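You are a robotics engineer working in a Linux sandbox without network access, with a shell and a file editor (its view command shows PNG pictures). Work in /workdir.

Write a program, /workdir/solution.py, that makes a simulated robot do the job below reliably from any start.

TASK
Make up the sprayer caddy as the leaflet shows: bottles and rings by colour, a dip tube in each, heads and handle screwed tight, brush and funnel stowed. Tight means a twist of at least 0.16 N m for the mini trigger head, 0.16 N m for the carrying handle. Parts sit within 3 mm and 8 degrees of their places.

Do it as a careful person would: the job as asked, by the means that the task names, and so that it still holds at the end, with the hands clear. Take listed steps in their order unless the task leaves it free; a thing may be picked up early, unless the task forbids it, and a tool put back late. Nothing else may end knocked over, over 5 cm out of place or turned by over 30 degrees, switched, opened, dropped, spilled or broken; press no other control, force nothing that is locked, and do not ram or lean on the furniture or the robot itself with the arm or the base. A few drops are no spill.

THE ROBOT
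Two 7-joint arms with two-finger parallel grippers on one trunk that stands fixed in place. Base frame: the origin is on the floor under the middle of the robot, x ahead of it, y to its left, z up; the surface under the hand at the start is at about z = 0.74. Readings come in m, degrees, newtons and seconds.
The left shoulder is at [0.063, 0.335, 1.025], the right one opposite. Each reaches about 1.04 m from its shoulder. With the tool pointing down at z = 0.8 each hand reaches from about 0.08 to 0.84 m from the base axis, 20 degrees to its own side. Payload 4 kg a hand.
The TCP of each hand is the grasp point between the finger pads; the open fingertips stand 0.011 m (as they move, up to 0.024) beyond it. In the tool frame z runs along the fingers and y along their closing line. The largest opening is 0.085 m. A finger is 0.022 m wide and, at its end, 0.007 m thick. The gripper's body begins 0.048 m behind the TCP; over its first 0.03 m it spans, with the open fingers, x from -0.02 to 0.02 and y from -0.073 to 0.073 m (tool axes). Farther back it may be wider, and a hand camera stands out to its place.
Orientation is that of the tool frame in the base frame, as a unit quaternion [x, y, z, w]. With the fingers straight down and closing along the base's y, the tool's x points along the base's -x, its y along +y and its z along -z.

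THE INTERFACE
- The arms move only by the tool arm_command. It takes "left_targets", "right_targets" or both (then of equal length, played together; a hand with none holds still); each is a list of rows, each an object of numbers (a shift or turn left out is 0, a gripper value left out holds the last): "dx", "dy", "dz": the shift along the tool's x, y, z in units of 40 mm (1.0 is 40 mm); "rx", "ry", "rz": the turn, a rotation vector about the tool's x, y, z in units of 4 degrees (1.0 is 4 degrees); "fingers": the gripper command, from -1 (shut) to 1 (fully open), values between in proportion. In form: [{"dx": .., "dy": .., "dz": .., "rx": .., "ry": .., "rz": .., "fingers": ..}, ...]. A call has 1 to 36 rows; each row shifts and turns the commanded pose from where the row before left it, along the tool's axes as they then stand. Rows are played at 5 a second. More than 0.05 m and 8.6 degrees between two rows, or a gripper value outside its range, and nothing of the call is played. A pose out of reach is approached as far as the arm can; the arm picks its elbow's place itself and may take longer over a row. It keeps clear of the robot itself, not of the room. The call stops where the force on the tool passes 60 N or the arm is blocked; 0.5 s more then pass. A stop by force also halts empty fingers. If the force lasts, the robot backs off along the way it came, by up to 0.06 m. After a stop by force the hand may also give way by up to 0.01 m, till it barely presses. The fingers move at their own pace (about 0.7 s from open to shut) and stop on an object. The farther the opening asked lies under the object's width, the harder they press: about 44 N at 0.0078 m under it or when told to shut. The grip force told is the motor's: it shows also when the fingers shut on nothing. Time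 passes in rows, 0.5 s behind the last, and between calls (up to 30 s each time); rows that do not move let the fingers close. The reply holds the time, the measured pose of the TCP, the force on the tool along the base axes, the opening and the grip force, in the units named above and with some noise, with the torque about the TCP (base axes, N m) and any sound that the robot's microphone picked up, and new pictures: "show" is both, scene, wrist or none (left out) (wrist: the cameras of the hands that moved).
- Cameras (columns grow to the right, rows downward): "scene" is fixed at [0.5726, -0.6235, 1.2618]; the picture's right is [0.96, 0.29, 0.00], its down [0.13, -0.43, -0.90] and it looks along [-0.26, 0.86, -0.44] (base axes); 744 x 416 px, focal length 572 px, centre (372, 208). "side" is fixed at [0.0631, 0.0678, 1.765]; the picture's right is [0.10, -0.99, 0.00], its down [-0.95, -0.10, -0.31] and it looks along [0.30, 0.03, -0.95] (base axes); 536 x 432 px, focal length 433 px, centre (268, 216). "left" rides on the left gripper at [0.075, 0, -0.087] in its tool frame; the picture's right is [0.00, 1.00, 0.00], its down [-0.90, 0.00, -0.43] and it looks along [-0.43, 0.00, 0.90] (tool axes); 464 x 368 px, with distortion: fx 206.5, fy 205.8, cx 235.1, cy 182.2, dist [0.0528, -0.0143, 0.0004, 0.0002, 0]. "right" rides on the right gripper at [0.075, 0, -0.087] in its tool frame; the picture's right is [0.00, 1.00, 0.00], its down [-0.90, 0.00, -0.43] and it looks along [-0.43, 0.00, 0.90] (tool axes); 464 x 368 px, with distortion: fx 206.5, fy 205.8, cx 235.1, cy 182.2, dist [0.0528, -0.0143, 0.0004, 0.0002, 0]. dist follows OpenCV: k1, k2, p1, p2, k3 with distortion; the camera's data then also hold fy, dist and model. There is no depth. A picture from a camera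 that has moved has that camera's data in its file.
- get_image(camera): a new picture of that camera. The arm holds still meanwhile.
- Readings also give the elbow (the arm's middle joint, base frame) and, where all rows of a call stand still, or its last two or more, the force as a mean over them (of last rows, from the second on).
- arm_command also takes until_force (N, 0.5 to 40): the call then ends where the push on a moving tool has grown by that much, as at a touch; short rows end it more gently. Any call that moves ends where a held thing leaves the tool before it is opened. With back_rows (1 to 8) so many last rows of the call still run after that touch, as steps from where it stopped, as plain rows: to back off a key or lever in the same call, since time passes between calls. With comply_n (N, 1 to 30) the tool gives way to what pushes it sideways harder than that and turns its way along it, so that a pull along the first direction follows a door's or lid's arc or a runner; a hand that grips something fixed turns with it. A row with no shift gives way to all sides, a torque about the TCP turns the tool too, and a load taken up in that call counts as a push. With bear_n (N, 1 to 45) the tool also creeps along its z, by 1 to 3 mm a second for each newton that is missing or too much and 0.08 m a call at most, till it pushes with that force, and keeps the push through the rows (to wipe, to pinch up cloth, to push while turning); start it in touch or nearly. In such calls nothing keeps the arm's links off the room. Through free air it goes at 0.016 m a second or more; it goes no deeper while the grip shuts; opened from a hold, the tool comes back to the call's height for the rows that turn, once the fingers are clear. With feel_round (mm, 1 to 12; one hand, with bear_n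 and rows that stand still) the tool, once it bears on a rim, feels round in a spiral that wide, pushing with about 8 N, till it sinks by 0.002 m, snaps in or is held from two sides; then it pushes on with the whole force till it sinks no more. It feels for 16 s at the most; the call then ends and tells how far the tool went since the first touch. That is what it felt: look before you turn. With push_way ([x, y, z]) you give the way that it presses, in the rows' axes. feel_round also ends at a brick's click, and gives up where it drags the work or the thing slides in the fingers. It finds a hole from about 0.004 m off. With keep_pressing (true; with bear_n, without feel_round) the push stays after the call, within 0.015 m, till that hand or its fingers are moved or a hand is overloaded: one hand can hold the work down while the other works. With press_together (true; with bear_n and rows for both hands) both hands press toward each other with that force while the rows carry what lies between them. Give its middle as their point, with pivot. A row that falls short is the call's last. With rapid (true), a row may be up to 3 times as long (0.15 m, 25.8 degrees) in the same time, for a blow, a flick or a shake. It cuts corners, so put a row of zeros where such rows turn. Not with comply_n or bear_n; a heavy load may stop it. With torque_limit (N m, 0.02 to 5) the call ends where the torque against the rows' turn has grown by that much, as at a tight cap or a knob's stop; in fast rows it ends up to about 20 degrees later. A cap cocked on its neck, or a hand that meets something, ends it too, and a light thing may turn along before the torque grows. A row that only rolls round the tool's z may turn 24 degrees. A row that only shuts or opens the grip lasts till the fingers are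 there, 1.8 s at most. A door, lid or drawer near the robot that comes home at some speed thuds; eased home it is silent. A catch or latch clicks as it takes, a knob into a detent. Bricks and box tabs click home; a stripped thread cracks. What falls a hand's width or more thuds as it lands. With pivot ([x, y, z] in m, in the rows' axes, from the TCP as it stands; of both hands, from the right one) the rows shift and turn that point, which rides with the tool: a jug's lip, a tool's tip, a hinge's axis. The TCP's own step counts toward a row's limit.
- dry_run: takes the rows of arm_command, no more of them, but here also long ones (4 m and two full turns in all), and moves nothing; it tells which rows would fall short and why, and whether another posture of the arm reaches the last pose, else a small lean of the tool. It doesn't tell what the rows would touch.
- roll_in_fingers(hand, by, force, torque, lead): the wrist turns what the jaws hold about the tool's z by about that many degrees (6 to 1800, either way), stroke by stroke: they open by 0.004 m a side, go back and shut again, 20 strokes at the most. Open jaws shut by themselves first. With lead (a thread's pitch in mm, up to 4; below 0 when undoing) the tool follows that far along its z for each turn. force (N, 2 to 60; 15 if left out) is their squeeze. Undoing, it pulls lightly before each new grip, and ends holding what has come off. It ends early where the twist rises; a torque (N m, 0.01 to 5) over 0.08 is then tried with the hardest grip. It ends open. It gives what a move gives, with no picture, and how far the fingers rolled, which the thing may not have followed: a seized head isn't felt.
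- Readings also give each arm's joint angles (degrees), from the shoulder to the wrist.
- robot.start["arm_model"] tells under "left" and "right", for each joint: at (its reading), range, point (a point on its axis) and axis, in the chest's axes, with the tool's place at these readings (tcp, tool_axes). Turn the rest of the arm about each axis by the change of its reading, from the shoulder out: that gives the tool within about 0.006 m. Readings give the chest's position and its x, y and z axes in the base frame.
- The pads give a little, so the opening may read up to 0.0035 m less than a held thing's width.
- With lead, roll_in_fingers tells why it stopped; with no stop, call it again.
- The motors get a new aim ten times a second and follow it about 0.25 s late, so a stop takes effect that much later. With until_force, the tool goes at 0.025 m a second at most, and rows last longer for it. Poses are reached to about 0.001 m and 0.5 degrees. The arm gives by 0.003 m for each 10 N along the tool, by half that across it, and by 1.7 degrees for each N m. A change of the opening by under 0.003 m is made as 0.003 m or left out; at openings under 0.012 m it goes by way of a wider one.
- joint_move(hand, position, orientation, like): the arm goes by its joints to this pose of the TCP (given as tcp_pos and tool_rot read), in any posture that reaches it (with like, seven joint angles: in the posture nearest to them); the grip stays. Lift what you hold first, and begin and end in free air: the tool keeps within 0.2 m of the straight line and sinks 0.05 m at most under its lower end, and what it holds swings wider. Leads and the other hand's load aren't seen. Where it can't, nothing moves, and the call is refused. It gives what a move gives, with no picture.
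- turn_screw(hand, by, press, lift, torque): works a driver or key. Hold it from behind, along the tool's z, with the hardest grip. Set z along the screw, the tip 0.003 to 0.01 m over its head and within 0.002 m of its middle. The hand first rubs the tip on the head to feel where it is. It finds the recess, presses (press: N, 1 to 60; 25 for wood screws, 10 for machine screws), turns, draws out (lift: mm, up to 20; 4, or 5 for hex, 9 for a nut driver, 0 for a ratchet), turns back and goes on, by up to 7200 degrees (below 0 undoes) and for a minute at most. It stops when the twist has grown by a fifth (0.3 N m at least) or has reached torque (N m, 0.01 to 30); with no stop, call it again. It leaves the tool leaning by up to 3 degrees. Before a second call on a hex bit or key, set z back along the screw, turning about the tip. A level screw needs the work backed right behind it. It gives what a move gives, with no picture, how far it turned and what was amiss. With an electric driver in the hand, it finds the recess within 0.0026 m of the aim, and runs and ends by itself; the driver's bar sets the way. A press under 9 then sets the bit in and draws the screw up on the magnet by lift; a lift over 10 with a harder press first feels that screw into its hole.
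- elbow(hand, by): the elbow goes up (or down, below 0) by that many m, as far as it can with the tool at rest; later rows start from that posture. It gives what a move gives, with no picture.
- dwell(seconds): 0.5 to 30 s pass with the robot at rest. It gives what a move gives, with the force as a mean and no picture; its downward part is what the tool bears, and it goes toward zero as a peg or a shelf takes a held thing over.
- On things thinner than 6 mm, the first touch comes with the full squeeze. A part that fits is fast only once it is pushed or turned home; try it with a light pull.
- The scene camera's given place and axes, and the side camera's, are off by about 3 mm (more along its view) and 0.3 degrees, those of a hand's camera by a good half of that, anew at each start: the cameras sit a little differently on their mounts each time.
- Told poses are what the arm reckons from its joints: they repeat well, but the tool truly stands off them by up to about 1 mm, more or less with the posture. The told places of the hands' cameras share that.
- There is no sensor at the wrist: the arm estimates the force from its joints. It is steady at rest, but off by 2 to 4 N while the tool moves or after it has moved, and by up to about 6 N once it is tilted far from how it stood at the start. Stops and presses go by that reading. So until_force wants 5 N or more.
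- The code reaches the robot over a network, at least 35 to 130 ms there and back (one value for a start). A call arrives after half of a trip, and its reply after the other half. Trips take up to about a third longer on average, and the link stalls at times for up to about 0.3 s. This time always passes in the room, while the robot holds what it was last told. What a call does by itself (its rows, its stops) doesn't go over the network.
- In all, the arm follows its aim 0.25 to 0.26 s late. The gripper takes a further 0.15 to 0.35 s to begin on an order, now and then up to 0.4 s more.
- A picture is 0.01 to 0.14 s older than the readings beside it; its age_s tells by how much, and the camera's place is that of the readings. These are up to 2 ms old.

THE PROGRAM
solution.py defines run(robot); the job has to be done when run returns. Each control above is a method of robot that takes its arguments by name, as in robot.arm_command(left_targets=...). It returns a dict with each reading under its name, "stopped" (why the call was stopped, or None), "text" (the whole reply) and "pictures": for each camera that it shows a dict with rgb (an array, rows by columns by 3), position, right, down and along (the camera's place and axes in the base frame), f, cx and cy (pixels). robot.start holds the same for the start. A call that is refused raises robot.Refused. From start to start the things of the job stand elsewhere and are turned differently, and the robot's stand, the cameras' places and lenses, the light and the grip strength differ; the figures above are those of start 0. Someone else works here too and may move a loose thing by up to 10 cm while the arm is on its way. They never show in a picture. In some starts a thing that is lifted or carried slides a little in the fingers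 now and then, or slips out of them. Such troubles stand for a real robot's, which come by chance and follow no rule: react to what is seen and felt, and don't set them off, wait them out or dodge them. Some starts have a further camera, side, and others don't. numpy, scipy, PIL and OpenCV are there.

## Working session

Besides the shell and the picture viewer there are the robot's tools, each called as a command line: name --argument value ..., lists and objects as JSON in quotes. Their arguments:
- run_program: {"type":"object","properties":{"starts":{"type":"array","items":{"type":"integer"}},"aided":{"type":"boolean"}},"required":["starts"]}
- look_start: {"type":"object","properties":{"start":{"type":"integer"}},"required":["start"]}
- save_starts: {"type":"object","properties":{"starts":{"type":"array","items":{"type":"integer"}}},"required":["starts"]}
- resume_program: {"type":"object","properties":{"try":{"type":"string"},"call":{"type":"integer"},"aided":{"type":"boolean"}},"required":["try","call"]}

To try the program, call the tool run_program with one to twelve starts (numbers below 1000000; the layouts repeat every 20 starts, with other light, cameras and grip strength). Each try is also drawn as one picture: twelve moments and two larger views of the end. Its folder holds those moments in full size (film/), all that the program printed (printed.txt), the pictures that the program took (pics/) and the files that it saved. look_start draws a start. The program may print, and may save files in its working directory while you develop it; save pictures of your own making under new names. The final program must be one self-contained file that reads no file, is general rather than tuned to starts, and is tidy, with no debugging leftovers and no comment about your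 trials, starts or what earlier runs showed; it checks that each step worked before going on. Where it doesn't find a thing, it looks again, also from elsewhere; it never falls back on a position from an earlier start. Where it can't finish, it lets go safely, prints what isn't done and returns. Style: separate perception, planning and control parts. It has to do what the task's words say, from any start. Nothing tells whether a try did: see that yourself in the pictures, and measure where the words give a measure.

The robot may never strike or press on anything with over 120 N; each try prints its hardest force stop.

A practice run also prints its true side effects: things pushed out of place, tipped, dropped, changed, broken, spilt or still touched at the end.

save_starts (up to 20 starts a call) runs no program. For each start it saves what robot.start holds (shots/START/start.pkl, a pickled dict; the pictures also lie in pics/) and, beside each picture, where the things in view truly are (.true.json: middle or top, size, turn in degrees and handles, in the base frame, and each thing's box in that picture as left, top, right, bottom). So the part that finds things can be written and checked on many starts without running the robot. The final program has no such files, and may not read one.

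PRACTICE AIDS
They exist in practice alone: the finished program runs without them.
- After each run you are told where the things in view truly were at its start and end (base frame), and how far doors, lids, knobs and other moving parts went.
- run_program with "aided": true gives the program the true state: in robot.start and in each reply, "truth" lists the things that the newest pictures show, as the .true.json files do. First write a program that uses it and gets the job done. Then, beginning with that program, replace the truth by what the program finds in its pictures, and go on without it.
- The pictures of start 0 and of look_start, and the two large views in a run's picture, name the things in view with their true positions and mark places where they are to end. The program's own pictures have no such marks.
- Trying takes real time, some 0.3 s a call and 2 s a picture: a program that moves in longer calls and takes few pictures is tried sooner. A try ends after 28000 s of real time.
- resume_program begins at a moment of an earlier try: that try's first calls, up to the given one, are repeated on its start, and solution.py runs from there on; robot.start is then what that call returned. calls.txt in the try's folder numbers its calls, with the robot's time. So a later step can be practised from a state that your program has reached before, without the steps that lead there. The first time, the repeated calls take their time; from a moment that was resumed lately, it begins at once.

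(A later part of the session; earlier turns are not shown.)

```bash
cd /workdir; cat src/e3_plan.py src/f1_body.py
```

```text
# ======================================================================================
# Planning: bringing a part from where it is to where it belongs
# ======================================================================================

BACK_OFF = 0.045        # how far from a grasp the open hand stands before it goes in
HOVER = 0.006           # how far over its slot's mouth a part is lined up
TIGHTENING = dict(left=1, right=-1)     # the way the last joint goes while it tightens a thread
MEETING_POINTS = np.array([[0.46, 0.03, 1.01], [0.52, 0.0, 1.03], [0.44, -0.04, 1.04]])


@dataclass(eq=False)
class Stop:
    """A hand at a resting part, to take it or to leave it there."""
    hand: str
    grasp: Grasp
    place: np.ndarray           # the part's pose
    cost: float
    opening: float = None       # of the hand while it comes or goes empty
    rise: float = None          # the part moves straight up or down by this much
    way: np.ndarray = None      # and above that, by this vector from or to the open
    in_slot: bool = False

    @property
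    def tool(self):
        return self.place @ self.grasp.tool

    @property
    def backed_off(self):
        return advanced(self.tool, -BACK_OFF)

    @property
    def lifted(self):
        return shifted(self.tool, self.rise * Z)

    @property
    def clear(self):
        return shifted(self.lifted, self.way)


@dataclass(eq=False)
class Meeting:
    """One hand passing a part to the other."""
    taker: str
    grasp: Grasp                # the taker's
    place: np.ndarray           # the part's pose
    cost: float


@dataclass
class Plan:
    """How a whole way to the slot begins: the grip, and where the part goes from there."""
    cost: float = np.inf
    start: Stop = None
    step: object = None         # a Stop or a Meeting


def cheapest(options, default=None):
    return min(options, key=lambda option: option.cost, default=default)


@lru_cache(maxsize=4096)
def side_by_side(kind, held, grasp):
    """The ways in which a second hand can take its grasp while the first has the part, with their costs."""
    found = []
    giver, taker = (whole_hand(g.width + 0.014) for g in (held, grasp))
    for spin in spins(KINDS[kind].turns, 12):
        tool = spin @ grasp.tool
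        room = FAR if angle_between(tool[:3, 2], held.tool[:3, 2]) > 60 else 0
        for giver_back, taker_back in ((0, 0), (0, 0.02), (0.02, 0), (0, BACK_OFF), (BACK_OFF, 0)):
            other = Thing("gripper", giver, advanced(held.tool, -giver_back))
            room = separation(taker, advanced(tool, -taker_back), [other], room)
        if room > 4 * MM:
            found.append((0.5 * ramp(room, 0.012, 0.004), Grasp(tool, grasp.width, grasp.cost, grasp.final)))
    return sorted(found, key=lambda entry: entry[0])


class Planner:
    """Chooses hands and grasps for one part: straight to its slot, by a handover, or by setting it down on the way."""

    HANDOVER_COST, SET_DOWN_COST = 1.2, 1.8

    def __init__(self, arms, things, wall, joints, part, least_room=1.5 * MM, misses=()):
        self.arms, self.wall, self.joints, self.part, self.least_room = arms, wall, joints, part, least_room
        self.misses = misses        # tool poses at which a step has failed
        self.things = [thing for thing in things if thing is not part and not thing.hand]
        self.nodes = list(itertools.product(HANDS, grasps_of(part.kind)))
        self.spaces = {hand: Space(arms[hand], self.things, wall, arms[OTHER[hand]].trunk) for hand in HANDS}
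        self.meetings = {}

    def complete(self, stop, rise, ways):
        """Checks the stop for room and works out how the hand comes and goes; False if there is too little."""
        space, grasp, tool = self.spaces[stop.hand], stop.grasp, stop.tool
        rooms = []
        for play in (0.007, 0.004):
            shape = whole_hand(grasp.width + 2 * play)
            room = space.room(shape, tool)
            if room > self.least_room:
                room = min([room] + [space.room(shape, advanced(tool, -BACK_OFF * k / 3)) for k in (1, 2, 3)])
            rooms.append((min(room, 3 * MM) + play / 4, room, grasp.width + 2 * play))
            if room > 3 * MM:
                break
        _, room, stop.opening = max(rooms)
        if room < self.least_room:
            return False
        stop.rise = rise
        room = min([room] + [space.room(whole_hand(grasp.width), T) for T in line(tool, stop.lifted, 0.015)])
        load = self.part.at(invert(grasp.tool))
        for stop.way in ways if room > self.least_room else ():
            way_room = min(min(space.room(whole_hand(grasp.width), T), separation(load.shape, T @ load.pose, self.things))
                           for T in line(stop.lifted, stop.clear, 0.01))
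            if way_room > self.least_room and space.arm.solve(stop.clear)[1][0] > 1:
                stop.cost += 0.6 * ramp(min(room, way_room), 5 * MM, 0) + 0.15 * (stop.opening < grasp.width + 0.01)
                return True
        return False

    def stops(self, nodes, places, rise, ways=(0.02 * Z,), preference=None):
        """For each (hand, grasp) that can work at one of the places, its best stop."""
        found = {}
        for hand in HANDS:
            arm, space = self.arms[hand], self.spaces[hand]
            options = [Stop(hand, grasp, place, grasp.cost) for owner, grasp in nodes if owner == hand for place in places]
            options = [stop for stop in options if stop.tool[2, 2] < 0.1
                       and space.bounds(whole_hand(stop.grasp.width + 0.008), stop.tool) > self.least_room]
            if not options:
                continue
            tools = np.array([[stop.tool, stop.backed_off, shifted(stop.tool, (rise + 0.02) * Z)] for stop in options])
            q, margins = arm.solve(tools)
            elbow_room = space.elbow_room(q).reshape(-1, 3).min(axis=1)
            q, margins = q.reshape(-1, 3, 7), margins.reshape(-1, 3).min(axis=1)
            good = (margins > 1) & (elbow_room > 0.012) & (np.ptp(q, axis=1).max(axis=1) < 60)
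            costs = 0.4 * ramp(margins, 14, 0) + 0.2 * (1 + tools[:, 0, 2, 2]) + 0.3 * ramp(elbow_room, 0.035, 0.012)
            costs += 0.4 * ramp(np.abs(tools[:, 0, 1, 3] - arm.shoulder[1]), 0.45, 0.7)
            costs += preference(options, q[:, 0]) if preference else np.abs(q[:, 0, 6] - self.joints[hand][6]) / 1200
            for miss in self.misses:
                alike = np.einsum("nij,ij->n", tools[:, 0, :3, :3], miss[:3, :3]) > 1 + 2 * np.cos(np.radians(25))
                costs += 0.3 * alike * (np.linalg.norm(tools[:, 0, :3, 3] - miss[:3, 3], axis=1) < 0.025)
            for k in np.flatnonzero(good)[np.argsort(costs[good])]:
                stop, node = options[k], (hand, options[k].grasp)
                stop.cost += costs[k]
                rivals = found.get(node, [])
                if len(rivals) < 3 and all(stop.cost < rival.cost - 0.1 for rival in rivals) and self.complete(stop, rise, ways):
                    found[node] = rivals + [stop]
        return {node: cheapest(stops) for node, stops in found.items()}

    def picks(self, nodes, place):
        """The stops at which the part can be taken from a place and lifted free of what it rests in."""
        heights = np.arange(0.012, 0.13, 0.004)
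        free = (h for h in heights if separation(self.part.shape, shifted(place, h * Z), self.things) > 4 * MM)
        return self.stops(nodes, place @ spins(KINDS[self.part.kind].turns), next(free, heights[-1]) + 4 * MM)

    def fittings(self, slot, seat, nodes):
        """The stops at which the part can go into its slot."""
        ways = [0.02 * Z]
        if slot.fit.slide:
            ways = [0.07 * Z, 0.07 * seat[:3, 1] * np.sign(slot.spot[1]) + 0.01 * Z]
        elif slot.kind == "handle":
            sides = sorted((sign * axis for axis in seat[:3, :2].T for sign in (1, -1)), key=lambda side: side @ [1, 0.5, 0])
            ways = [0.1 * Z] + [0.12 * side + 0.01 * Z for side in sides[:2]]

        def room_to_tighten(options, q):
            """The last joint should have far to go, and a nozzle should end up turned away from the holes."""
            costs = np.abs(q[:, 6] + 130 * TIGHTENING[options[0].hand]) / 1000
            if slot.kind == "head":
                nozzles = np.array([heading(stop.place[:3, 0]) for stop in options]) - slot.fit.winding - 25
                hole = np.array(BRUSH_HOLE if slot.spot[1] > 0 else FUNNEL_HOLE) * MM
                costs += 0.4 * ramp(np.abs(wrap(nozzles - heading(seat[:3, :2] @ (hole - slot.spot)))), 100, 50)
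            return costs

        ends = self.stops([node for node in nodes if node[1].final],
                          shifted(seat, slot.fit.slide * Z) @ spins(4 if slot.kind == "bottle" else 0),
                          slot.fit.depth - slot.fit.slide + HOVER, ways, room_to_tighten if slot.fit.thread else None)
        for stop in ends.values():
            stop.in_slot = True
        return ends

    def meeting(self, giver, held, grasp):
        """Where in the air the other hand can take the part over with the grasp; None if nowhere."""
        taker, best = OTHER[giver], None
        for tightness, turned_grasp in side_by_side(self.part.kind, held, grasp)[:4]:
            grasps = {giver: held, taker: turned_grasp}
            across = unit(grasps["right"].tool[:3, 2] - grasps["left"].tool[:3, 2])
            middle = (held.tool[:3, 3] + turned_grasp.tool[:3, 3]) / 2
            turns = [turn(Z, yaw) @ turn(X, lean) @ turn(Y, roll) @ swing(across, Y)
                     for yaw in (0, -25, 25) for lean in (0, -20, 20) for roll in range(0, 360, 20)]
            places = np.array([pose(point - R @ middle, R) for R in turns for point in MEETING_POINTS
                               if max(R[2] @ g.tool[:3, 2] for g in grasps.values()) < 0.1]).reshape(-1, 4, 4)
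            if not len(places):
                continue
            costs, postures = np.full(len(places), tightness), {}
            for hand, g in grasps.items():
                postures[hand], margins = self.arms[hand].solve(places @ g.tool)
                costs += 0.3 * ramp(margins, 30, 8) + 0.15 * (1 + (places @ g.tool)[:, 2, 2]) + 99 * (margins < 8)
                costs += np.abs(postures[hand][:, 6] - self.joints[hand][6]) / 2000
            for k in np.argsort(costs)[:12]:
                if costs[k] < (best.cost if best else 9) and self.can_meet(places[k], grasps, {h: postures[h][k] for h in HANDS}):
                    best = Meeting(taker, turned_grasp, places[k], costs[k])
                    break
        return best

    def can_meet(self, place, grasps, postures):
        for hand, other in OTHER.items():
            arm, tool = self.arms[hand], place @ grasps[hand].tool
            space = Space(arm, self.things, self.wall, self.arms[other].balls(postures[other])[0])
            tools = [tool, advanced(tool, -BACK_OFF - 0.02)]
            q, margins = arm.solve(tools)
            if (margins.min() < 4 or space.elbow_room(q).min() < FAR
                    or min(space.room(whole_hand(grasps[hand].width + 0.014), T) for T in tools) < FAR):
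                return False
        return separation(self.part.shape, place, self.things) >= FAR

    def connect(self, starts, ends):
        """The cheapest way from a start to an end, both given by (hand, grasp), with one handover at most."""
        best = cheapest((Plan(starts[node].cost + ends[node].cost, starts[node], ends[node])
                         for node in starts if node in ends), Plan())
        pairs = [(start.cost + end.cost + self.HANDOVER_COST, start, end)
                 for start, end in itertools.product(starts.values(), ends.values()) if start.hand != end.hand]
        for cost, start, end in sorted(pairs, key=lambda pair: pair[0])[:80]:
            if cost < best.cost - 0.3:
                key = start.hand, start.grasp, end.grasp
                if key not in self.meetings:
                    self.meetings[key] = self.meeting(*key)
                if self.meetings[key] and cost + self.meetings[key].cost < best.cost:
                    best = Plan(cost + self.meetings[key].cost, start, self.meetings[key])
        return best

    def from_rest(self, place, ends):
        """The picks at a place, and the best plan that begins with one of them."""
        starts = self.picks(list(ends), place)
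        if cheapest((Plan(starts[node].cost + ends[node].cost) for node in starts), Plan()).cost > self.HANDOVER_COST + 0.3:
            starts |= self.picks([node for node in self.nodes if node not in ends], place)
        return starts, self.connect(starts, ends)

    def free_spots(self, count):
        """Points on the table with much room round them, the roomiest first."""
        spots = box(np.arange(0.37, 0.66, 0.015), np.arange(-0.1, self.wall - 0.08, 0.015), [TABLE])
        room = np.minimum(0.1, self.wall - 0.04 - spots[:, 1])
        for thing, height in itertools.product(self.things, (0.01, 0.1)):
            room = np.minimum(room, thing.shape.distance(carry(invert(thing.pose), spots + height * Z)))
        room -= 0.05 * np.linalg.norm(spots[:, :2] - [0.45, 0.15], axis=1)
        chosen = []
        for spot in spots[np.argsort(-room)]:
            if len(chosen) < count and all(np.linalg.norm(spot - other) > 0.07 for other in chosen):
                chosen.append(spot)
        return chosen

    def set_downs(self, nodes):
        """Stops at which the part can be left on the table, grouped by spot and by the way it rests there."""
        kind, shape = KINDS[self.part.kind], self.part.shape
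        for spot, up in itertools.product(self.free_spots(3), kind.ups[:kind.steady]):
            places = []
            for yaw, spin in itertools.product(range(0, 360, 30), spins(1 if up[2] > 0.99 else kind.turns, 2)):
                R = turn(Z, yaw) @ swing(up, Z) @ spin[:3, :3]
                places.append(pose(spot - [*(R @ shape.centre)[:2], (shape.corners @ R[2]).min()], R))
            places = [place for place in places if separation(shape, place, self.things) > 0.015]
            yield self.stops(nodes, places, 0.015)

    def detour(self, starts, ends):
        """The cheapest plan that sets the part down and takes it up anew."""
        best = Plan()
        nodes = sorted(starts, key=lambda node: starts[node].cost)[:12]
        for stops in self.set_downs(nodes):
            first = cheapest((Plan(starts[node].cost + stop.cost + self.SET_DOWN_COST, starts[node], stop)
                              for node, stop in stops.items()), Plan())
            if first.cost < best.cost - 0.6:
                first.cost += self.from_rest(first.step.place, ends)[1].cost
                best = cheapest([best, first])
        return best

    def plan(self, slot, seat, held=None, detours=True):
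        """The plan for a resting part, or for one that is held with a grasp."""
        if held:
            node = self.part.hand, held
            starts = {node: Stop(*node, None, 0.0)}
            best = self.connect(starts, self.fittings(slot, seat, [node]))
            if best.cost < held.cost + self.HANDOVER_COST:
                return best
            ends = self.fittings(slot, seat, self.nodes)
            best = cheapest([best, self.connect(starts, ends)])
        else:
            ends = self.fittings(slot, seat, self.nodes)
            starts, best = self.from_rest(self.part.pose, ends)
        if detours and ends and best.cost > self.HANDOVER_COST + self.SET_DOWN_COST + 0.5:
            best = cheapest([best, self.detour(starts, ends)])
        return best
# ======================================================================================
# Control: the robot's calls
# ======================================================================================

class Trouble(Exception):
    """A step did not go as planned."""


class Body:
    """The robot's arms, grippers and cameras, with their latest readings."""

    ROW = dict(dx=0.04, dy=0.04, dz=0.04, rx=4.0, ry=4.0, rz=4.0)     # the units of a row
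    GIVE = 0.33 * MM                                                   # of the arm along the tool, for each newton

    def __init__(self, robot):
        self.robot, self.readings = robot, robot.start
        self.arms = {hand: Arm(robot.start["arm_model"][hand], robot.start) for hand in HANDS}
        self.mounts = {hand: np.eye(4) for hand in HANDS}
        self.aims = {hand: self.tool(hand) for hand in HANDS}
        self.table_colours = {}

    def tool(self, hand):
        return pose(self.readings[f"{hand}_tcp_pos"], Rotation.from_quat(self.readings[f"{hand}_tool_rot"]).as_matrix())

    def joints(self, hand):
        return np.array(self.readings[f"{hand}_joint angles"])

    def opening(self, hand):
        return min(self.readings[f"{hand}_opening"], WIDEST)

    def twist(self, hand):
        """The torque that works against a tightening turn."""
        return self.readings[f"{hand}_torque"][2]

    def push(self, hand):
        return self.readings[f"{hand}_force"][2]

    def holds(self, hand):
        return self.readings[f"{hand}_grasp_force"] > 6 and self.opening(hand) > 0.7 * MM

    def command(self, hand, rows, **options):
        """Plays rows of any number; False if something stopped them."""
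        for first in range(0, len(rows), 36):
            self.readings = self.robot.arm_command(**{f"{hand}_targets": rows[first:first + 36]}, **options)
            if self.readings["stopped"]:
                return False
        return True

    def track(self, hand, goal, pressing=False):
        """Keeps track of the commanded pose, from which the next rows count. The arm stands a little off it."""
        tool = self.tool(hand)
        if pressing:
            self.aims[hand] = pose([*goal[:2, 3], tool[2, 3] - self.GIVE * self.push(hand)],
                                   turn(Z, heading(tool[:3, 0]) - heading(goal[:3, 0])) @ goal[:3, :3])
        elif self.readings["stopped"] or gap(goal, tool) > 1.5 * MM or turn_between(goal, tool) > 1:
            self.aims[hand] = tool
        else:
            self.aims[hand] = blend(goal, tool, 0.3)

    def play(self, hand, poses, still=0, **options):
        """Moves the tool through poses, one row each, and then waits for some rows."""
        rows, poses = [], [self.aims[hand], *poses]
        for A, B in zip(poses, poses[1:]):
            step = invert(A) @ B
            amounts = [*step[:3, 3], *np.degrees(rotation_vector(step[:3, :3]))]
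            rows.append({name: float(amount / size) for (name, size), amount in zip(self.ROW.items(), amounts)})
        arrived = self.command(hand, rows + [dict(dx=0.0)] * still, **options)
        self.track(hand, poses[-1], "bear_n" in options)
        return arrived

    def move(self, hand, *stops, step=0.045, **options):
        """Moves the tool in straight lines through the stops."""
        poses = [T for A, B in zip([self.aims[hand], *stops], stops) for T in line(A, B, step)]
        return self.play(hand, poses, **options)

    def move_joints(self, hand, leg):
        goal = leg.poses[-1]
        try:
            self.readings = self.robot.joint_move(hand=hand, position=goal[:3, 3].tolist(), like=leg.joints.tolist(),
                                                  orientation=Rotation.from_matrix(goal[:3, :3]).as_quat().tolist())
        except self.robot.Refused:
            return self.move(hand, *leg.poses)
        self.track(hand, goal)
        return not self.readings["stopped"]

    def grip(self, hand, opening):
        self.command(hand, [dict(fingers=float(np.clip(2 * opening / WIDEST - 1, -1, 1)))])

    def rest(self, hand):
        self.play(hand, [], still=2)

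    def relax(self, hand):
        """Ends a push or a twist."""
        self.move(hand, self.tool(hand))

    def view(self, camera, picture):
        view = View(picture, self.mounts.get(camera, np.eye(4)), camera if camera in HANDS else None,
                    {hand: self.tool(hand) for hand in HANDS}, {hand: self.opening(hand) for hand in HANDS},
                    self.table_colours.get(camera))
        self.table_colours[camera] = view.table_colour
        return view

    def look(self, camera):
        return self.view(camera, self.robot.get_image(camera=camera)["pictures"][camera])

    def calibrate(self, hand, views):
        """Corrects the hand camera's place, also in the views that are given."""
        error = mount_error(views)
        self.mounts[hand] = self.mounts[hand] @ error
        return error
```

```bash
cd /workdir; cat src/f2_moves.py src/f3_skills.py
```

```text
# ======================================================================================
# Control: getting about and looking round
# ======================================================================================

GUARD = 12.0        # the push, in newtons, at which a move among the things gives up
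PITCHED = turn(Y, -25) @ FACING         # the hand's camera looks straight down


class Pilot:
    """Moves the hands along planned routes and takes the pictures that the scene needs."""

    def __init__(self, body, scene):
        self.body, self.scene = body, scene

    def posture(self, hand):
        return Posture(self.body.joints(hand), self.body.tool(hand), self.body.opening(hand), self.scene.load(hand))

    def space(self, hand):
        arm, other = self.body.arms[OTHER[hand]], self.posture(OTHER[hand])
        return Space(self.body.arms[hand], self.scene.resting + other.bodies(), self.scene.wall,
                     np.vstack([arm.balls(other.joints)[0], arm.trunk]))

    def check_load(self, hand):
        part = self.scene.load(hand)
        if part and not self.body.holds(hand):
            raise Trouble(f"the {part.name} slipped out of the {hand} hand")

    def creep(self, hand, *stops, still=0):
        """A straight move that gives up at a touch."""
        arrived = self.body.move(hand, *stops, step=0.01, still=still, until_force=GUARD)
        self.check_load(hand)
        if not arrived:
            raise Trouble(f"the {hand} hand met something on its way")

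    def route(self, hand, goal):
        return Router(self.space(hand), self.posture(hand), goal).find()

    def follow(self, hand, legs):
        posture = self.posture(hand)
        for leg in legs:
            start, end = self.body.tool(hand), leg.poses[-1]
            if leg.joints is not None:
                arrived = self.body.move_joints(hand, leg)
            elif posture.lowest(end) < min(OPEN_AIR, posture.lowest(start) + 0.02):
                arrived = self.body.move(hand, end, step=0.01, until_force=GUARD)
            else:
                arrived = self.body.move(hand, end, step=0.03 if posture.lowest(start) < OPEN_AIR else 0.045)
            self.check_load(hand)
            if not arrived or gap(self.body.tool(hand), end) > 0.01:
                raise Trouble(f"the {hand} hand was held up on its way")

    def travel(self, hand, goal):
        legs = self.route(hand, goal)
        if legs is None and self.posture(hand).lowest(self.body.tool(hand)) < OPEN_AIR:
            self.creep(hand, shifted(self.body.tool(hand), 0.04 * Z))
            legs = self.route(hand, goal)
        if legs is None:
            raise Trouble(f"no free route for the {hand} hand")
        self.follow(hand, legs)

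    def park(self, hand):
        if gap(self.body.tool(hand), PARKED[hand]) > 0.01:
            self.travel(hand, PARKED[hand])

    def look(self, hand):
        self.body.rest(hand)
        self.check_load(hand)
        return self.body.look(hand)

    def look_from(self, hand, tools):
        """A view from the first of the tool poses that the hand can get to; None if there is none."""
        space, posture = self.space(hand), self.posture(hand)
        q, margins = self.body.arms[hand].solve(tools)
        for T, usable in zip(tools, (margins > 2) & (space.elbow_room(q) > 0.012)):
            if usable and space.carrying(T, posture.opening, posture.load) > Router.MARGIN:
                legs = self.route(hand, T)
                if legs is not None:
                    self.follow(hand, legs)
                    return self.look(hand)
        return None

    def overlook(self, hand, tool, point):
        """Views (one or none) from straight above a point, with the hand turned as it will be for its work there."""
        aside = (point - carry(tool, CAMERA[:3, 3])) * [1, 1, 0]
        rise = max(0.02, OPEN_AIR + 0.005 - self.posture(hand).lowest(tool))
        view = self.look_from(hand, [shifted(tool, share * aside + (rise + more) * Z)
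                                     for share in (1, 0.6, 0) for more in (0, 0.03, 0.06)])
        return [view] if view else []

    def scan(self, hand, stations):
        """Views from those of the stations (x, y, z, rotation) that the hand can get to, or near to."""
        views = []
        for *place, rotation in stations:
            inward = unit([0.45 - place[0], self.body.arms[hand].shoulder[1] / 2 - place[1], 0])
            views.append(self.look_from(hand, [pose(place + pull * inward + rise * Z, rotation)
                                               for pull in (0, 0.04, 0.08) for rise in (0, 0.03, 0.06)]))
        return [view for view in views if view]

    def scan_table(self):
        """Views of the whole table from both hands, which also calibrate their cameras."""
        left = min(0.33, self.scene.wall - 0.1)
        stations = dict(left=[(0.375, left, 1.02, FACING), (0.49, left, 1.0, PITCHED), (0.49, 0.18, 1.0, PITCHED), (0.375, 0.18, 1.02, FACING)],
                        right=[(0.375, -0.22, 1.02, FACING), (0.51, -0.22, 1.0, PITCHED), (0.51, -0.02, 1.0, PITCHED), (0.375, -0.02, 1.02, FACING)])
        views = []
        for hand in HANDS:
            self.park(OTHER[hand])
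            if not self.scene.load(hand):
                self.body.grip(hand, WIDEST)
            views += self.scan(hand, stations[hand])
        return views

    def scan_round(self, point, height=0.95):
        """Views of the table round a point from the nearer hand, or the one that is empty."""
        hand = min(HANDS, key=lambda hand: abs(self.body.arms[hand].shoulder[1] - point[1]) + 0.3 * bool(self.scene.load(hand)))
        self.park(OTHER[hand])
        if not self.scene.load(hand):
            self.body.grip(hand, WIDEST)
        x, y = np.clip(point[:2], [0.3, -0.25], [0.62, self.scene.wall - 0.12])
        return self.scan(hand, [(x + dx, y + dy, height, FACING) for dx, dy in ((-0.07, -0.06), (0.03, 0.0), (-0.07, 0.06))])
# ======================================================================================
# Control: taking, passing, fitting and tightening parts
# ======================================================================================

SQUEEZE = 0.008         # how far under a part's width the fingers are told to close
TOUCH = 7.0             # the push, in newtons, that counts as having arrived on something
HOLD_DOWN = 18.0        # the push that keeps the caddy from turning along with a tight thread
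TIGHT = 0.4             # the twist reading, in N m, to which threads are tightened; it has an error of up to 0.2


class Moved(Exception):
    """Something is not where it was when the step was planned."""


def aligned(place, seat, turns):
    """The seat, spun about its axis as near to a part's present pose as the part's symmetry allows."""
    R = swing(place[:3, 2], seat[:3, 2]) @ place[:3, :3]
    if turns:
        R = turn(Z, wrap(heading(seat[:3, 0]) - heading(R[:, 0]), 360 / turns)) @ R
    return pose(seat[:3, 3], R)


def tap_offsets(first_way, done, count):
    """Sideways shifts at which to try for a mouth: the aim itself, then on outward from where the last tries ended."""
    circles = ((0.8 * MM, 6), (1.55 * MM, 12), (2.3 * MM, 12))
    offsets = [radius * turn(Z, 360 * (k // 2) / n + 180 * (k % 2)) @ first_way for radius, n in circles for k in range(n)]
    first = done - done // count
    return [np.zeros(3)] + [offsets[(first + k) % len(offsets)] for k in range(count - 1)]


class Hands:
    """The skills. Each one checks its result and raises Trouble or Moved where it falls short."""

    def __init__(self, body, scene, pilot):
        self.body, self.scene, self.pilot = body, scene, pilot
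        self.grasp = None       # with which the part is held
        self.hold = None
        self.doubts = 0         # how often that hold has given reason to take the part anew
        self.target = None      # the stop that a hand is working at
        self.misses = []        # the tool poses of those at which it has failed

    def planner(self, part, least_room=1.5 * MM):
        return Planner(self.body.arms, self.scene.things, self.scene.wall,
                       {hand: self.body.joints(hand) for hand in HANDS}, part, least_room, self.misses)

    def held(self, part):
        """The grasp as it is now, after what the pictures showed."""
        return Grasp(invert(part.pose), self.grasp.width, self.grasp.cost, self.grasp.final)

    def review(self, views, focus, reach=0.05):
        gone = self.scene.review(views, focus, reach) if views else []
        if gone:
            raise Moved(", ".join(thing.name for thing in gone))

    def close_on(self, hand, grasp):
        self.body.grip(hand, grasp.width - SQUEEZE)
        return self.body.holds(hand) and -5 * MM < self.body.opening(hand) - grasp.width < 3 * MM

    def measure(self, part, view):
        if self.scene.measure_load(part, view, self.hold).support <= Hold.LEAST_SUPPORT:
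            self.doubts += 1
            raise Trouble(f"the {part.name} is not in the hand as it should be")
        if part.kind in ("ring", "handle") and self.grasp.final and self.tipped(part):
            self.doubts += 2
            raise Trouble(f"the {part.name} has tipped in the fingers")

    def tipped(self, part):
        return angle_between(self.grasp.tool[2, :3], part.pose[:3, 2]) > 8

    def grip_resting(self, part, stop, least_room):
        """Closes a hand on a resting part, and looks at it on the way."""
        hand, spin, self.target = stop.hand, invert(part.pose) @ stop.place, stop
        self.pilot.park(OTHER[hand])
        self.body.grip(hand, stop.opening)
        views = self.pilot.overlook(hand, stop.backed_off, stop.tool[:3, 3])
        self.review(views, part.centre)
        for _ in range(3):
            stop.place = part.pose @ spin
            self.pilot.travel(hand, stop.backed_off)
            views.append(self.pilot.look(hand))
            self.review(views, part.centre)
            if difference(part, stop.place, part.pose) < 4 * MM:
                break
        stop.place = part.pose @ spin
        if not self.planner(part, least_room - 1.2 * MM).complete(stop, stop.rise, [stop.way]):
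            raise Moved(part.name)
        if abs(self.body.opening(hand) - stop.opening) > 2 * MM:
            self.body.grip(hand, stop.opening)
        self.pilot.creep(hand, stop.backed_off)
        self.body.move(hand, stop.tool, step=0.005, until_force=TOUCH)
        if gap(self.body.tool(hand), stop.tool) > 2.5 * MM or not self.close_on(hand, stop.grasp):
            self.let_go(hand, stop.opening)
            raise Trouble(f"the {hand} hand did not get hold of the {part.name}")
        self.grasp = stop.grasp

    def take(self, part, stop, least_room):
        hand = stop.hand
        self.grip_resting(part, stop, least_room)
        part.pose, part.hand = invert(self.body.tool(hand)) @ stop.place, hand
        part.pose[1, 3] = invert(stop.grasp.tool)[1, 3]
        self.hold, self.doubts = Hold(part.pose, SURE if stop.place[2, 2] > 0.9999 else UNSURE), 0
        self.pilot.creep(hand, stop.lifted, stop.clear)
        self.measure(part, self.pilot.look(hand))

    def let_go(self, hand, opening, distance=BACK_OFF):
        self.body.grip(hand, opening)
        self.pilot.creep(hand, advanced(self.body.tool(hand), -distance))

    def hand_over(self, part, meeting):
        giver, taker, grasp = part.hand, meeting.taker, meeting.grasp
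        self.doubts += 1
        self.pilot.park(taker)
        self.pilot.travel(giver, meeting.place @ invert(part.pose))
        self.body.grip(taker, grasp.width + 0.014)
        tool = meeting.place @ grasp.tool
        afar = self.pilot.look_from(taker, [tool @ pose([-aside, 0, -back]) for aside in (0.06, 0.03, 0) for back in (0.07, 0.09)])
        views = [afar] if afar else []
        self.pilot.travel(taker, advanced(tool, -BACK_OFF))
        sighting = self.scene.measure_offered(part, views + [self.pilot.look(taker)])
        self.pilot.check_load(giver)
        if not sighting.credible:
            raise Trouble(f"the {taker} hand does not see the {part.name} where it is held out")
        place = self.body.tool(giver) @ sighting.thing.pose
        tool = place @ grasp.tool
        self.pilot.creep(taker, advanced(tool, -BACK_OFF))
        self.pilot.creep(taker, tool)
        if not self.close_on(taker, grasp):
            self.let_go(taker, grasp.width + 0.014)
            raise Trouble(f"the {taker} hand did not get hold of the {part.name}")
        part.pose, part.hand = invert(grasp.tool), taker
        opening, self.grasp, self.hold, self.doubts = self.grasp.width + 0.014, grasp, Hold(part.pose, UNSURE), 0
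        self.let_go(giver, opening, BACK_OFF + 0.02)
        self.pilot.park(giver)
        self.measure(part, self.pilot.look(taker))

    def set_down(self, part, stop):
        hand, self.target = stop.hand, stop
        self.pilot.park(OTHER[hand])
        self.review(self.pilot.overlook(hand, stop.clear, stop.place[:3, 3]), stop.place[:3, 3])
        self.pilot.travel(hand, stop.clear)
        self.scene.measure_load(part, self.pilot.look(hand), self.hold)
        tool = stop.place @ invert(part.pose)
        self.pilot.creep(hand, shifted(tool, 8 * MM * Z))
        self.body.move(hand, shifted(tool, -5 * MM * Z), step=1.2 * MM, until_force=TOUCH)
        self.pilot.check_load(hand)
        part.pose, part.hand = stop.place, None
        self.let_go(hand, stop.opening)

    def put_away(self, part):
        """Leaves a held part on the table in a steady pose; failing that as it hangs, and failing that on what is under it."""
        self.doubts += 1
        hand, planner = part.hand, self.planner(part, 0.0)
        if self.doubts < 6:
            stop = cheapest(stop for stops in planner.set_downs([(hand, self.held(part))]) for stop in stops.values())
            if stop:
                return self.set_down(part, stop)
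        tool = self.body.tool(hand)
        tool = shifted(tool, (TABLE - self.pilot.posture(hand).lowest(tool)) * Z)
        if self.doubts < 8:
            tool = shifted(tool, (planner.free_spots(1)[0] - carry(tool, part.centre)) * [1, 1, 0])
            self.pilot.park(OTHER[hand])
            self.pilot.travel(hand, shifted(tool, 0.03 * Z))
        self.body.move(hand, shifted(tool, -0.01 * Z), step=1.5 * MM, until_force=TOUCH)
        self.release(part)
        return self.let_go(hand, min(WIDEST, self.body.opening(hand) + 0.02))

    def release(self, part):
        """Notes that a part has left the hand for a place that is still to be found."""
        part.pose, part.hand = self.body.tool(part.hand) @ part.pose, None
        self.scene.lose(part)

    def line_up(self, part, slot, stop):
        """Brings the part to just over its slot's mouth; returns the tool pose at which it will be in."""
        hand, mouth = stop.hand, self.scene.seat(slot)[:3, 3] + slot.fit.depth * Z
        self.pilot.park(OTHER[hand])
        views = self.pilot.overlook(hand, stop.clear, mouth)
        self.review(views, self.scene.one("caddy").centre, 0)

        def aim():
            seat = shifted(self.scene.aim(slot, views), slot.fit.slide * Z)
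            stop.place = aligned(stop.place, seat, 4 * (slot.kind == "bottle"))
            stop.grasp = self.held(part)

        aim()
        self.pilot.travel(hand, stop.clear)
        self.pilot.creep(hand, shifted(stop.lifted, 2 * MM * Z))
        for _ in range(3):
            views.append(self.pilot.look(hand))
            before = stop.tool
            self.review(views, self.scene.one("caddy").centre, 0)
            self.measure(part, views[-1])
            aim()
            if gap(before, stop.tool) < 2.5 * MM and turn_between(before, stop.tool) < 2:
                break
            self.pilot.creep(hand, stop.lifted)

    def press_in(self, part, slot, stop):
        """Lowers the part into its slot, tapping round the mouth where it does not go in at once; False if it never does."""
        hand, fit = stop.hand, slot.fit
        height = fit.depth - fit.slide + 3 * MM
        beyond = 0 if fit.slide else -3 * MM
        for offset in tap_offsets(unit(stop.tool[:3, 0] * [1, 1, 0]), slot.taps, fit.taps):
            levels = [height]
            while levels[-1] > beyond:
                slow = levels[-1] > height - 8 * MM or levels[-1] < 9 * MM
                levels.append(max(beyond, levels[-1] - (1.3 * MM if slow else 4 * MM)))
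            poses = [shifted(stop.tool, offset + level * Z) for level in levels]
            self.body.move(hand, poses[0], until_force=GUARD)
            self.body.play(hand, poses, until_force=TOUCH)
            self.pilot.check_load(hand)
            height = self.body.tool(hand)[2, 3] - stop.tool[2, 3]
            if height < fit.slack:
                return True
            slot.taps += 1
            height += 2 * MM
            self.body.move(hand, shifted(self.body.tool(hand), 2 * MM * Z))
        return False

    def sits_square(self, part, stop):
        """Whether a part that has met its slot's rim has kept its pose in the fingers."""
        self.scene.measure_load(part, self.pilot.look(stop.hand), self.hold)
        self.doubts += self.tipped(part)
        return not self.tipped(part)

    def fit(self, part, slot, stop):
        hand, taps, self.target = stop.hand, slot.taps, stop
        self.line_up(part, slot, stop)
        if not (self.press_in(part, slot, stop) and (slot.taps == taps or slot.kind != "ring" or self.sits_square(part, stop))):
            self.doubts += 1
            self.pilot.creep(hand, stop.lifted, stop.clear)
            raise Trouble(f"the {slot.name} does not go in")
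        place = self.body.tool(hand) @ part.pose
        self.scene.put_in(slot, part, place)
        self.finish(slot, stop, place[:3, 3])

    def finish(self, slot, stop, axis_point):
        """Tightens the part if it has a thread, lets go of it and sees whether it sits as it should."""
        hand = stop.hand
        try:
            if slot.fit.thread:
                self.tighten(slot, hand, axis_point)
            slot.done = True
        finally:
            self.body.relax(hand)
            self.let_go(hand, stop.opening)
        views, caddy = [self.pilot.look(hand)], self.scene.one("caddy")
        self.review(views, caddy.centre, 0)
        if not self.scene.inspect(slot, views) and not slot.fit.thread:
            views = self.pilot.scan_round(slot.part.centre)
            self.review(views, caddy.centre, 0)
            if not self.scene.inspect(slot, views):
                self.scene.lose(slot.part)
                slot.part, slot.done = None, False
                raise Trouble(f"the {slot.name} does not sit as it should")

    def retighten(self, slot):
        """Takes hold of a part that has been left loose on its thread, and goes on."""
        part = slot.part
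        views = self.pilot.scan_round(part.centre, part.centre[2] + 0.12)
        self.review(views, self.scene.one("caddy").centre, 0)
        self.scene.inspect(slot, views)
        planner = self.planner(part)
        stop = cheapest(planner.stops([node for node in planner.nodes if node[1].final], [part.pose], 5 * MM).values())
        if not stop:
            raise Trouble(f"no way to get hold of the {slot.name}")
        self.grip_resting(part, stop, 1.5 * MM)
        self.finish(slot, stop, stop.place[:3, 3])

    def free_turn(self, hand, axis_point, way, most):
        """How far the hand can turn about an upright axis: anticlockwise from above (way 1) or clockwise (way -1)."""
        arm, space, tool = self.body.arms[hand], self.pilot.space(hand), self.body.tool(hand)
        q, free = self.body.joints(hand), 0
        while free < most:
            postures = arm.follow(q, [turned(tool, Z, way * (free + more), axis_point) for more in (5, 10)])
            if (postures is None or arm.margin(postures[-1]) < min(0, arm.margin(q))
                    or space.elbow_room(postures[-1:])[0] < min(0.012, space.elbow_room(q[None])[0])):
                break
            q, free = postures[-1], free + 10
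        return min(free, most)

    def wind(self, slot, hand, axis_point, degrees, step, **options):
        """Turns the hand clockwise along the slot's thread."""
        aim, before = self.body.aims[hand], heading(self.body.tool(hand)[:3, 0])
        angles = np.linspace(0, degrees, 1 + int(np.ceil(degrees / step)))[1:]
        poses = [shifted(turned(aim, Z, -angle, axis_point), -slot.fit.thread * angle / slot.fit.winding * Z) for angle in angles]
        self.body.play(hand, poses, still=2, **options)
        angle = (before - heading(self.body.tool(hand)[:3, 0]) + 10) % 360 - 10
        slot.wound += angle
        slot.spin -= angle

    def regrip(self, hand, axis_point):
        """Opens wide, goes back by half a turn and grips again."""
        if self.free_turn(hand, axis_point, 1, 180) < 180:
            raise Trouble(f"the {hand} hand cannot turn back for a new grip")
        tool = self.body.tool(hand)
        tool = pose([*axis_point[:2], tool[2, 3]], swing(tool[:3, 2], -Z) @ tool[:3, :3])
        self.body.relax(hand)
        self.body.grip(hand, WIDEST)
        self.body.move(hand, tool)
        if not self.body.play(hand, [turned(tool, Z, angle, axis_point) for angle in np.linspace(0, 180, 25)[1:]]):
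            raise Trouble(f"the {hand} hand met something while it turned back")
        if not self.close_on(hand, self.grasp):
            raise Trouble(f"the {hand} hand lost its grip")

    def tighten(self, slot, hand, axis_point):
        """Screws the slot's part down until the twist stays well over that of its free turning.

        It runs down in long strokes. The last of the way goes in small steps, while the hand holds the caddy down.
        """
        idle, high, wary_until = [], 0, 0.0
        if slot.wound:
            self.body.rest(hand)
            idle.append(self.body.twist(hand))
        while high < 2:
            free, to_go = self.free_turn(hand, axis_point, -1, 250), slot.fit.winding - slot.wound
            if to_go < -800:
                raise Trouble(f"the {slot.name} does not get tight")
            if free < 20:
                self.regrip(hand, axis_point)
                continue
            if to_go > 65 and slot.wound >= wary_until:
                self.wind(slot, hand, axis_point, min(free, to_go - 60, 250 if idle else 40), 7.5, bear_n=12, torque_limit=0.35)
                stopped = bool(self.body.readings["stopped"])
                idle += [self.body.twist(hand)] * (not idle or not stopped)
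                wary_until = slot.wound + 60 * stopped
            else:
                if self.body.push(hand) < HOLD_DOWN - 7:
                    self.body.play(hand, [], still=4, bear_n=HOLD_DOWN)
                near = self.body.twist(hand) - np.median(idle) > TIGHT / 2 or abs(wrap(to_go)) < 15
                self.wind(slot, hand, axis_point, 4 if near else 10, 4, bear_n=HOLD_DOWN)
            rise = self.body.twist(hand) - np.median(idle)
            high = high + 1 + (rise > 1.7 * TIGHT) if rise > TIGHT else 0
```

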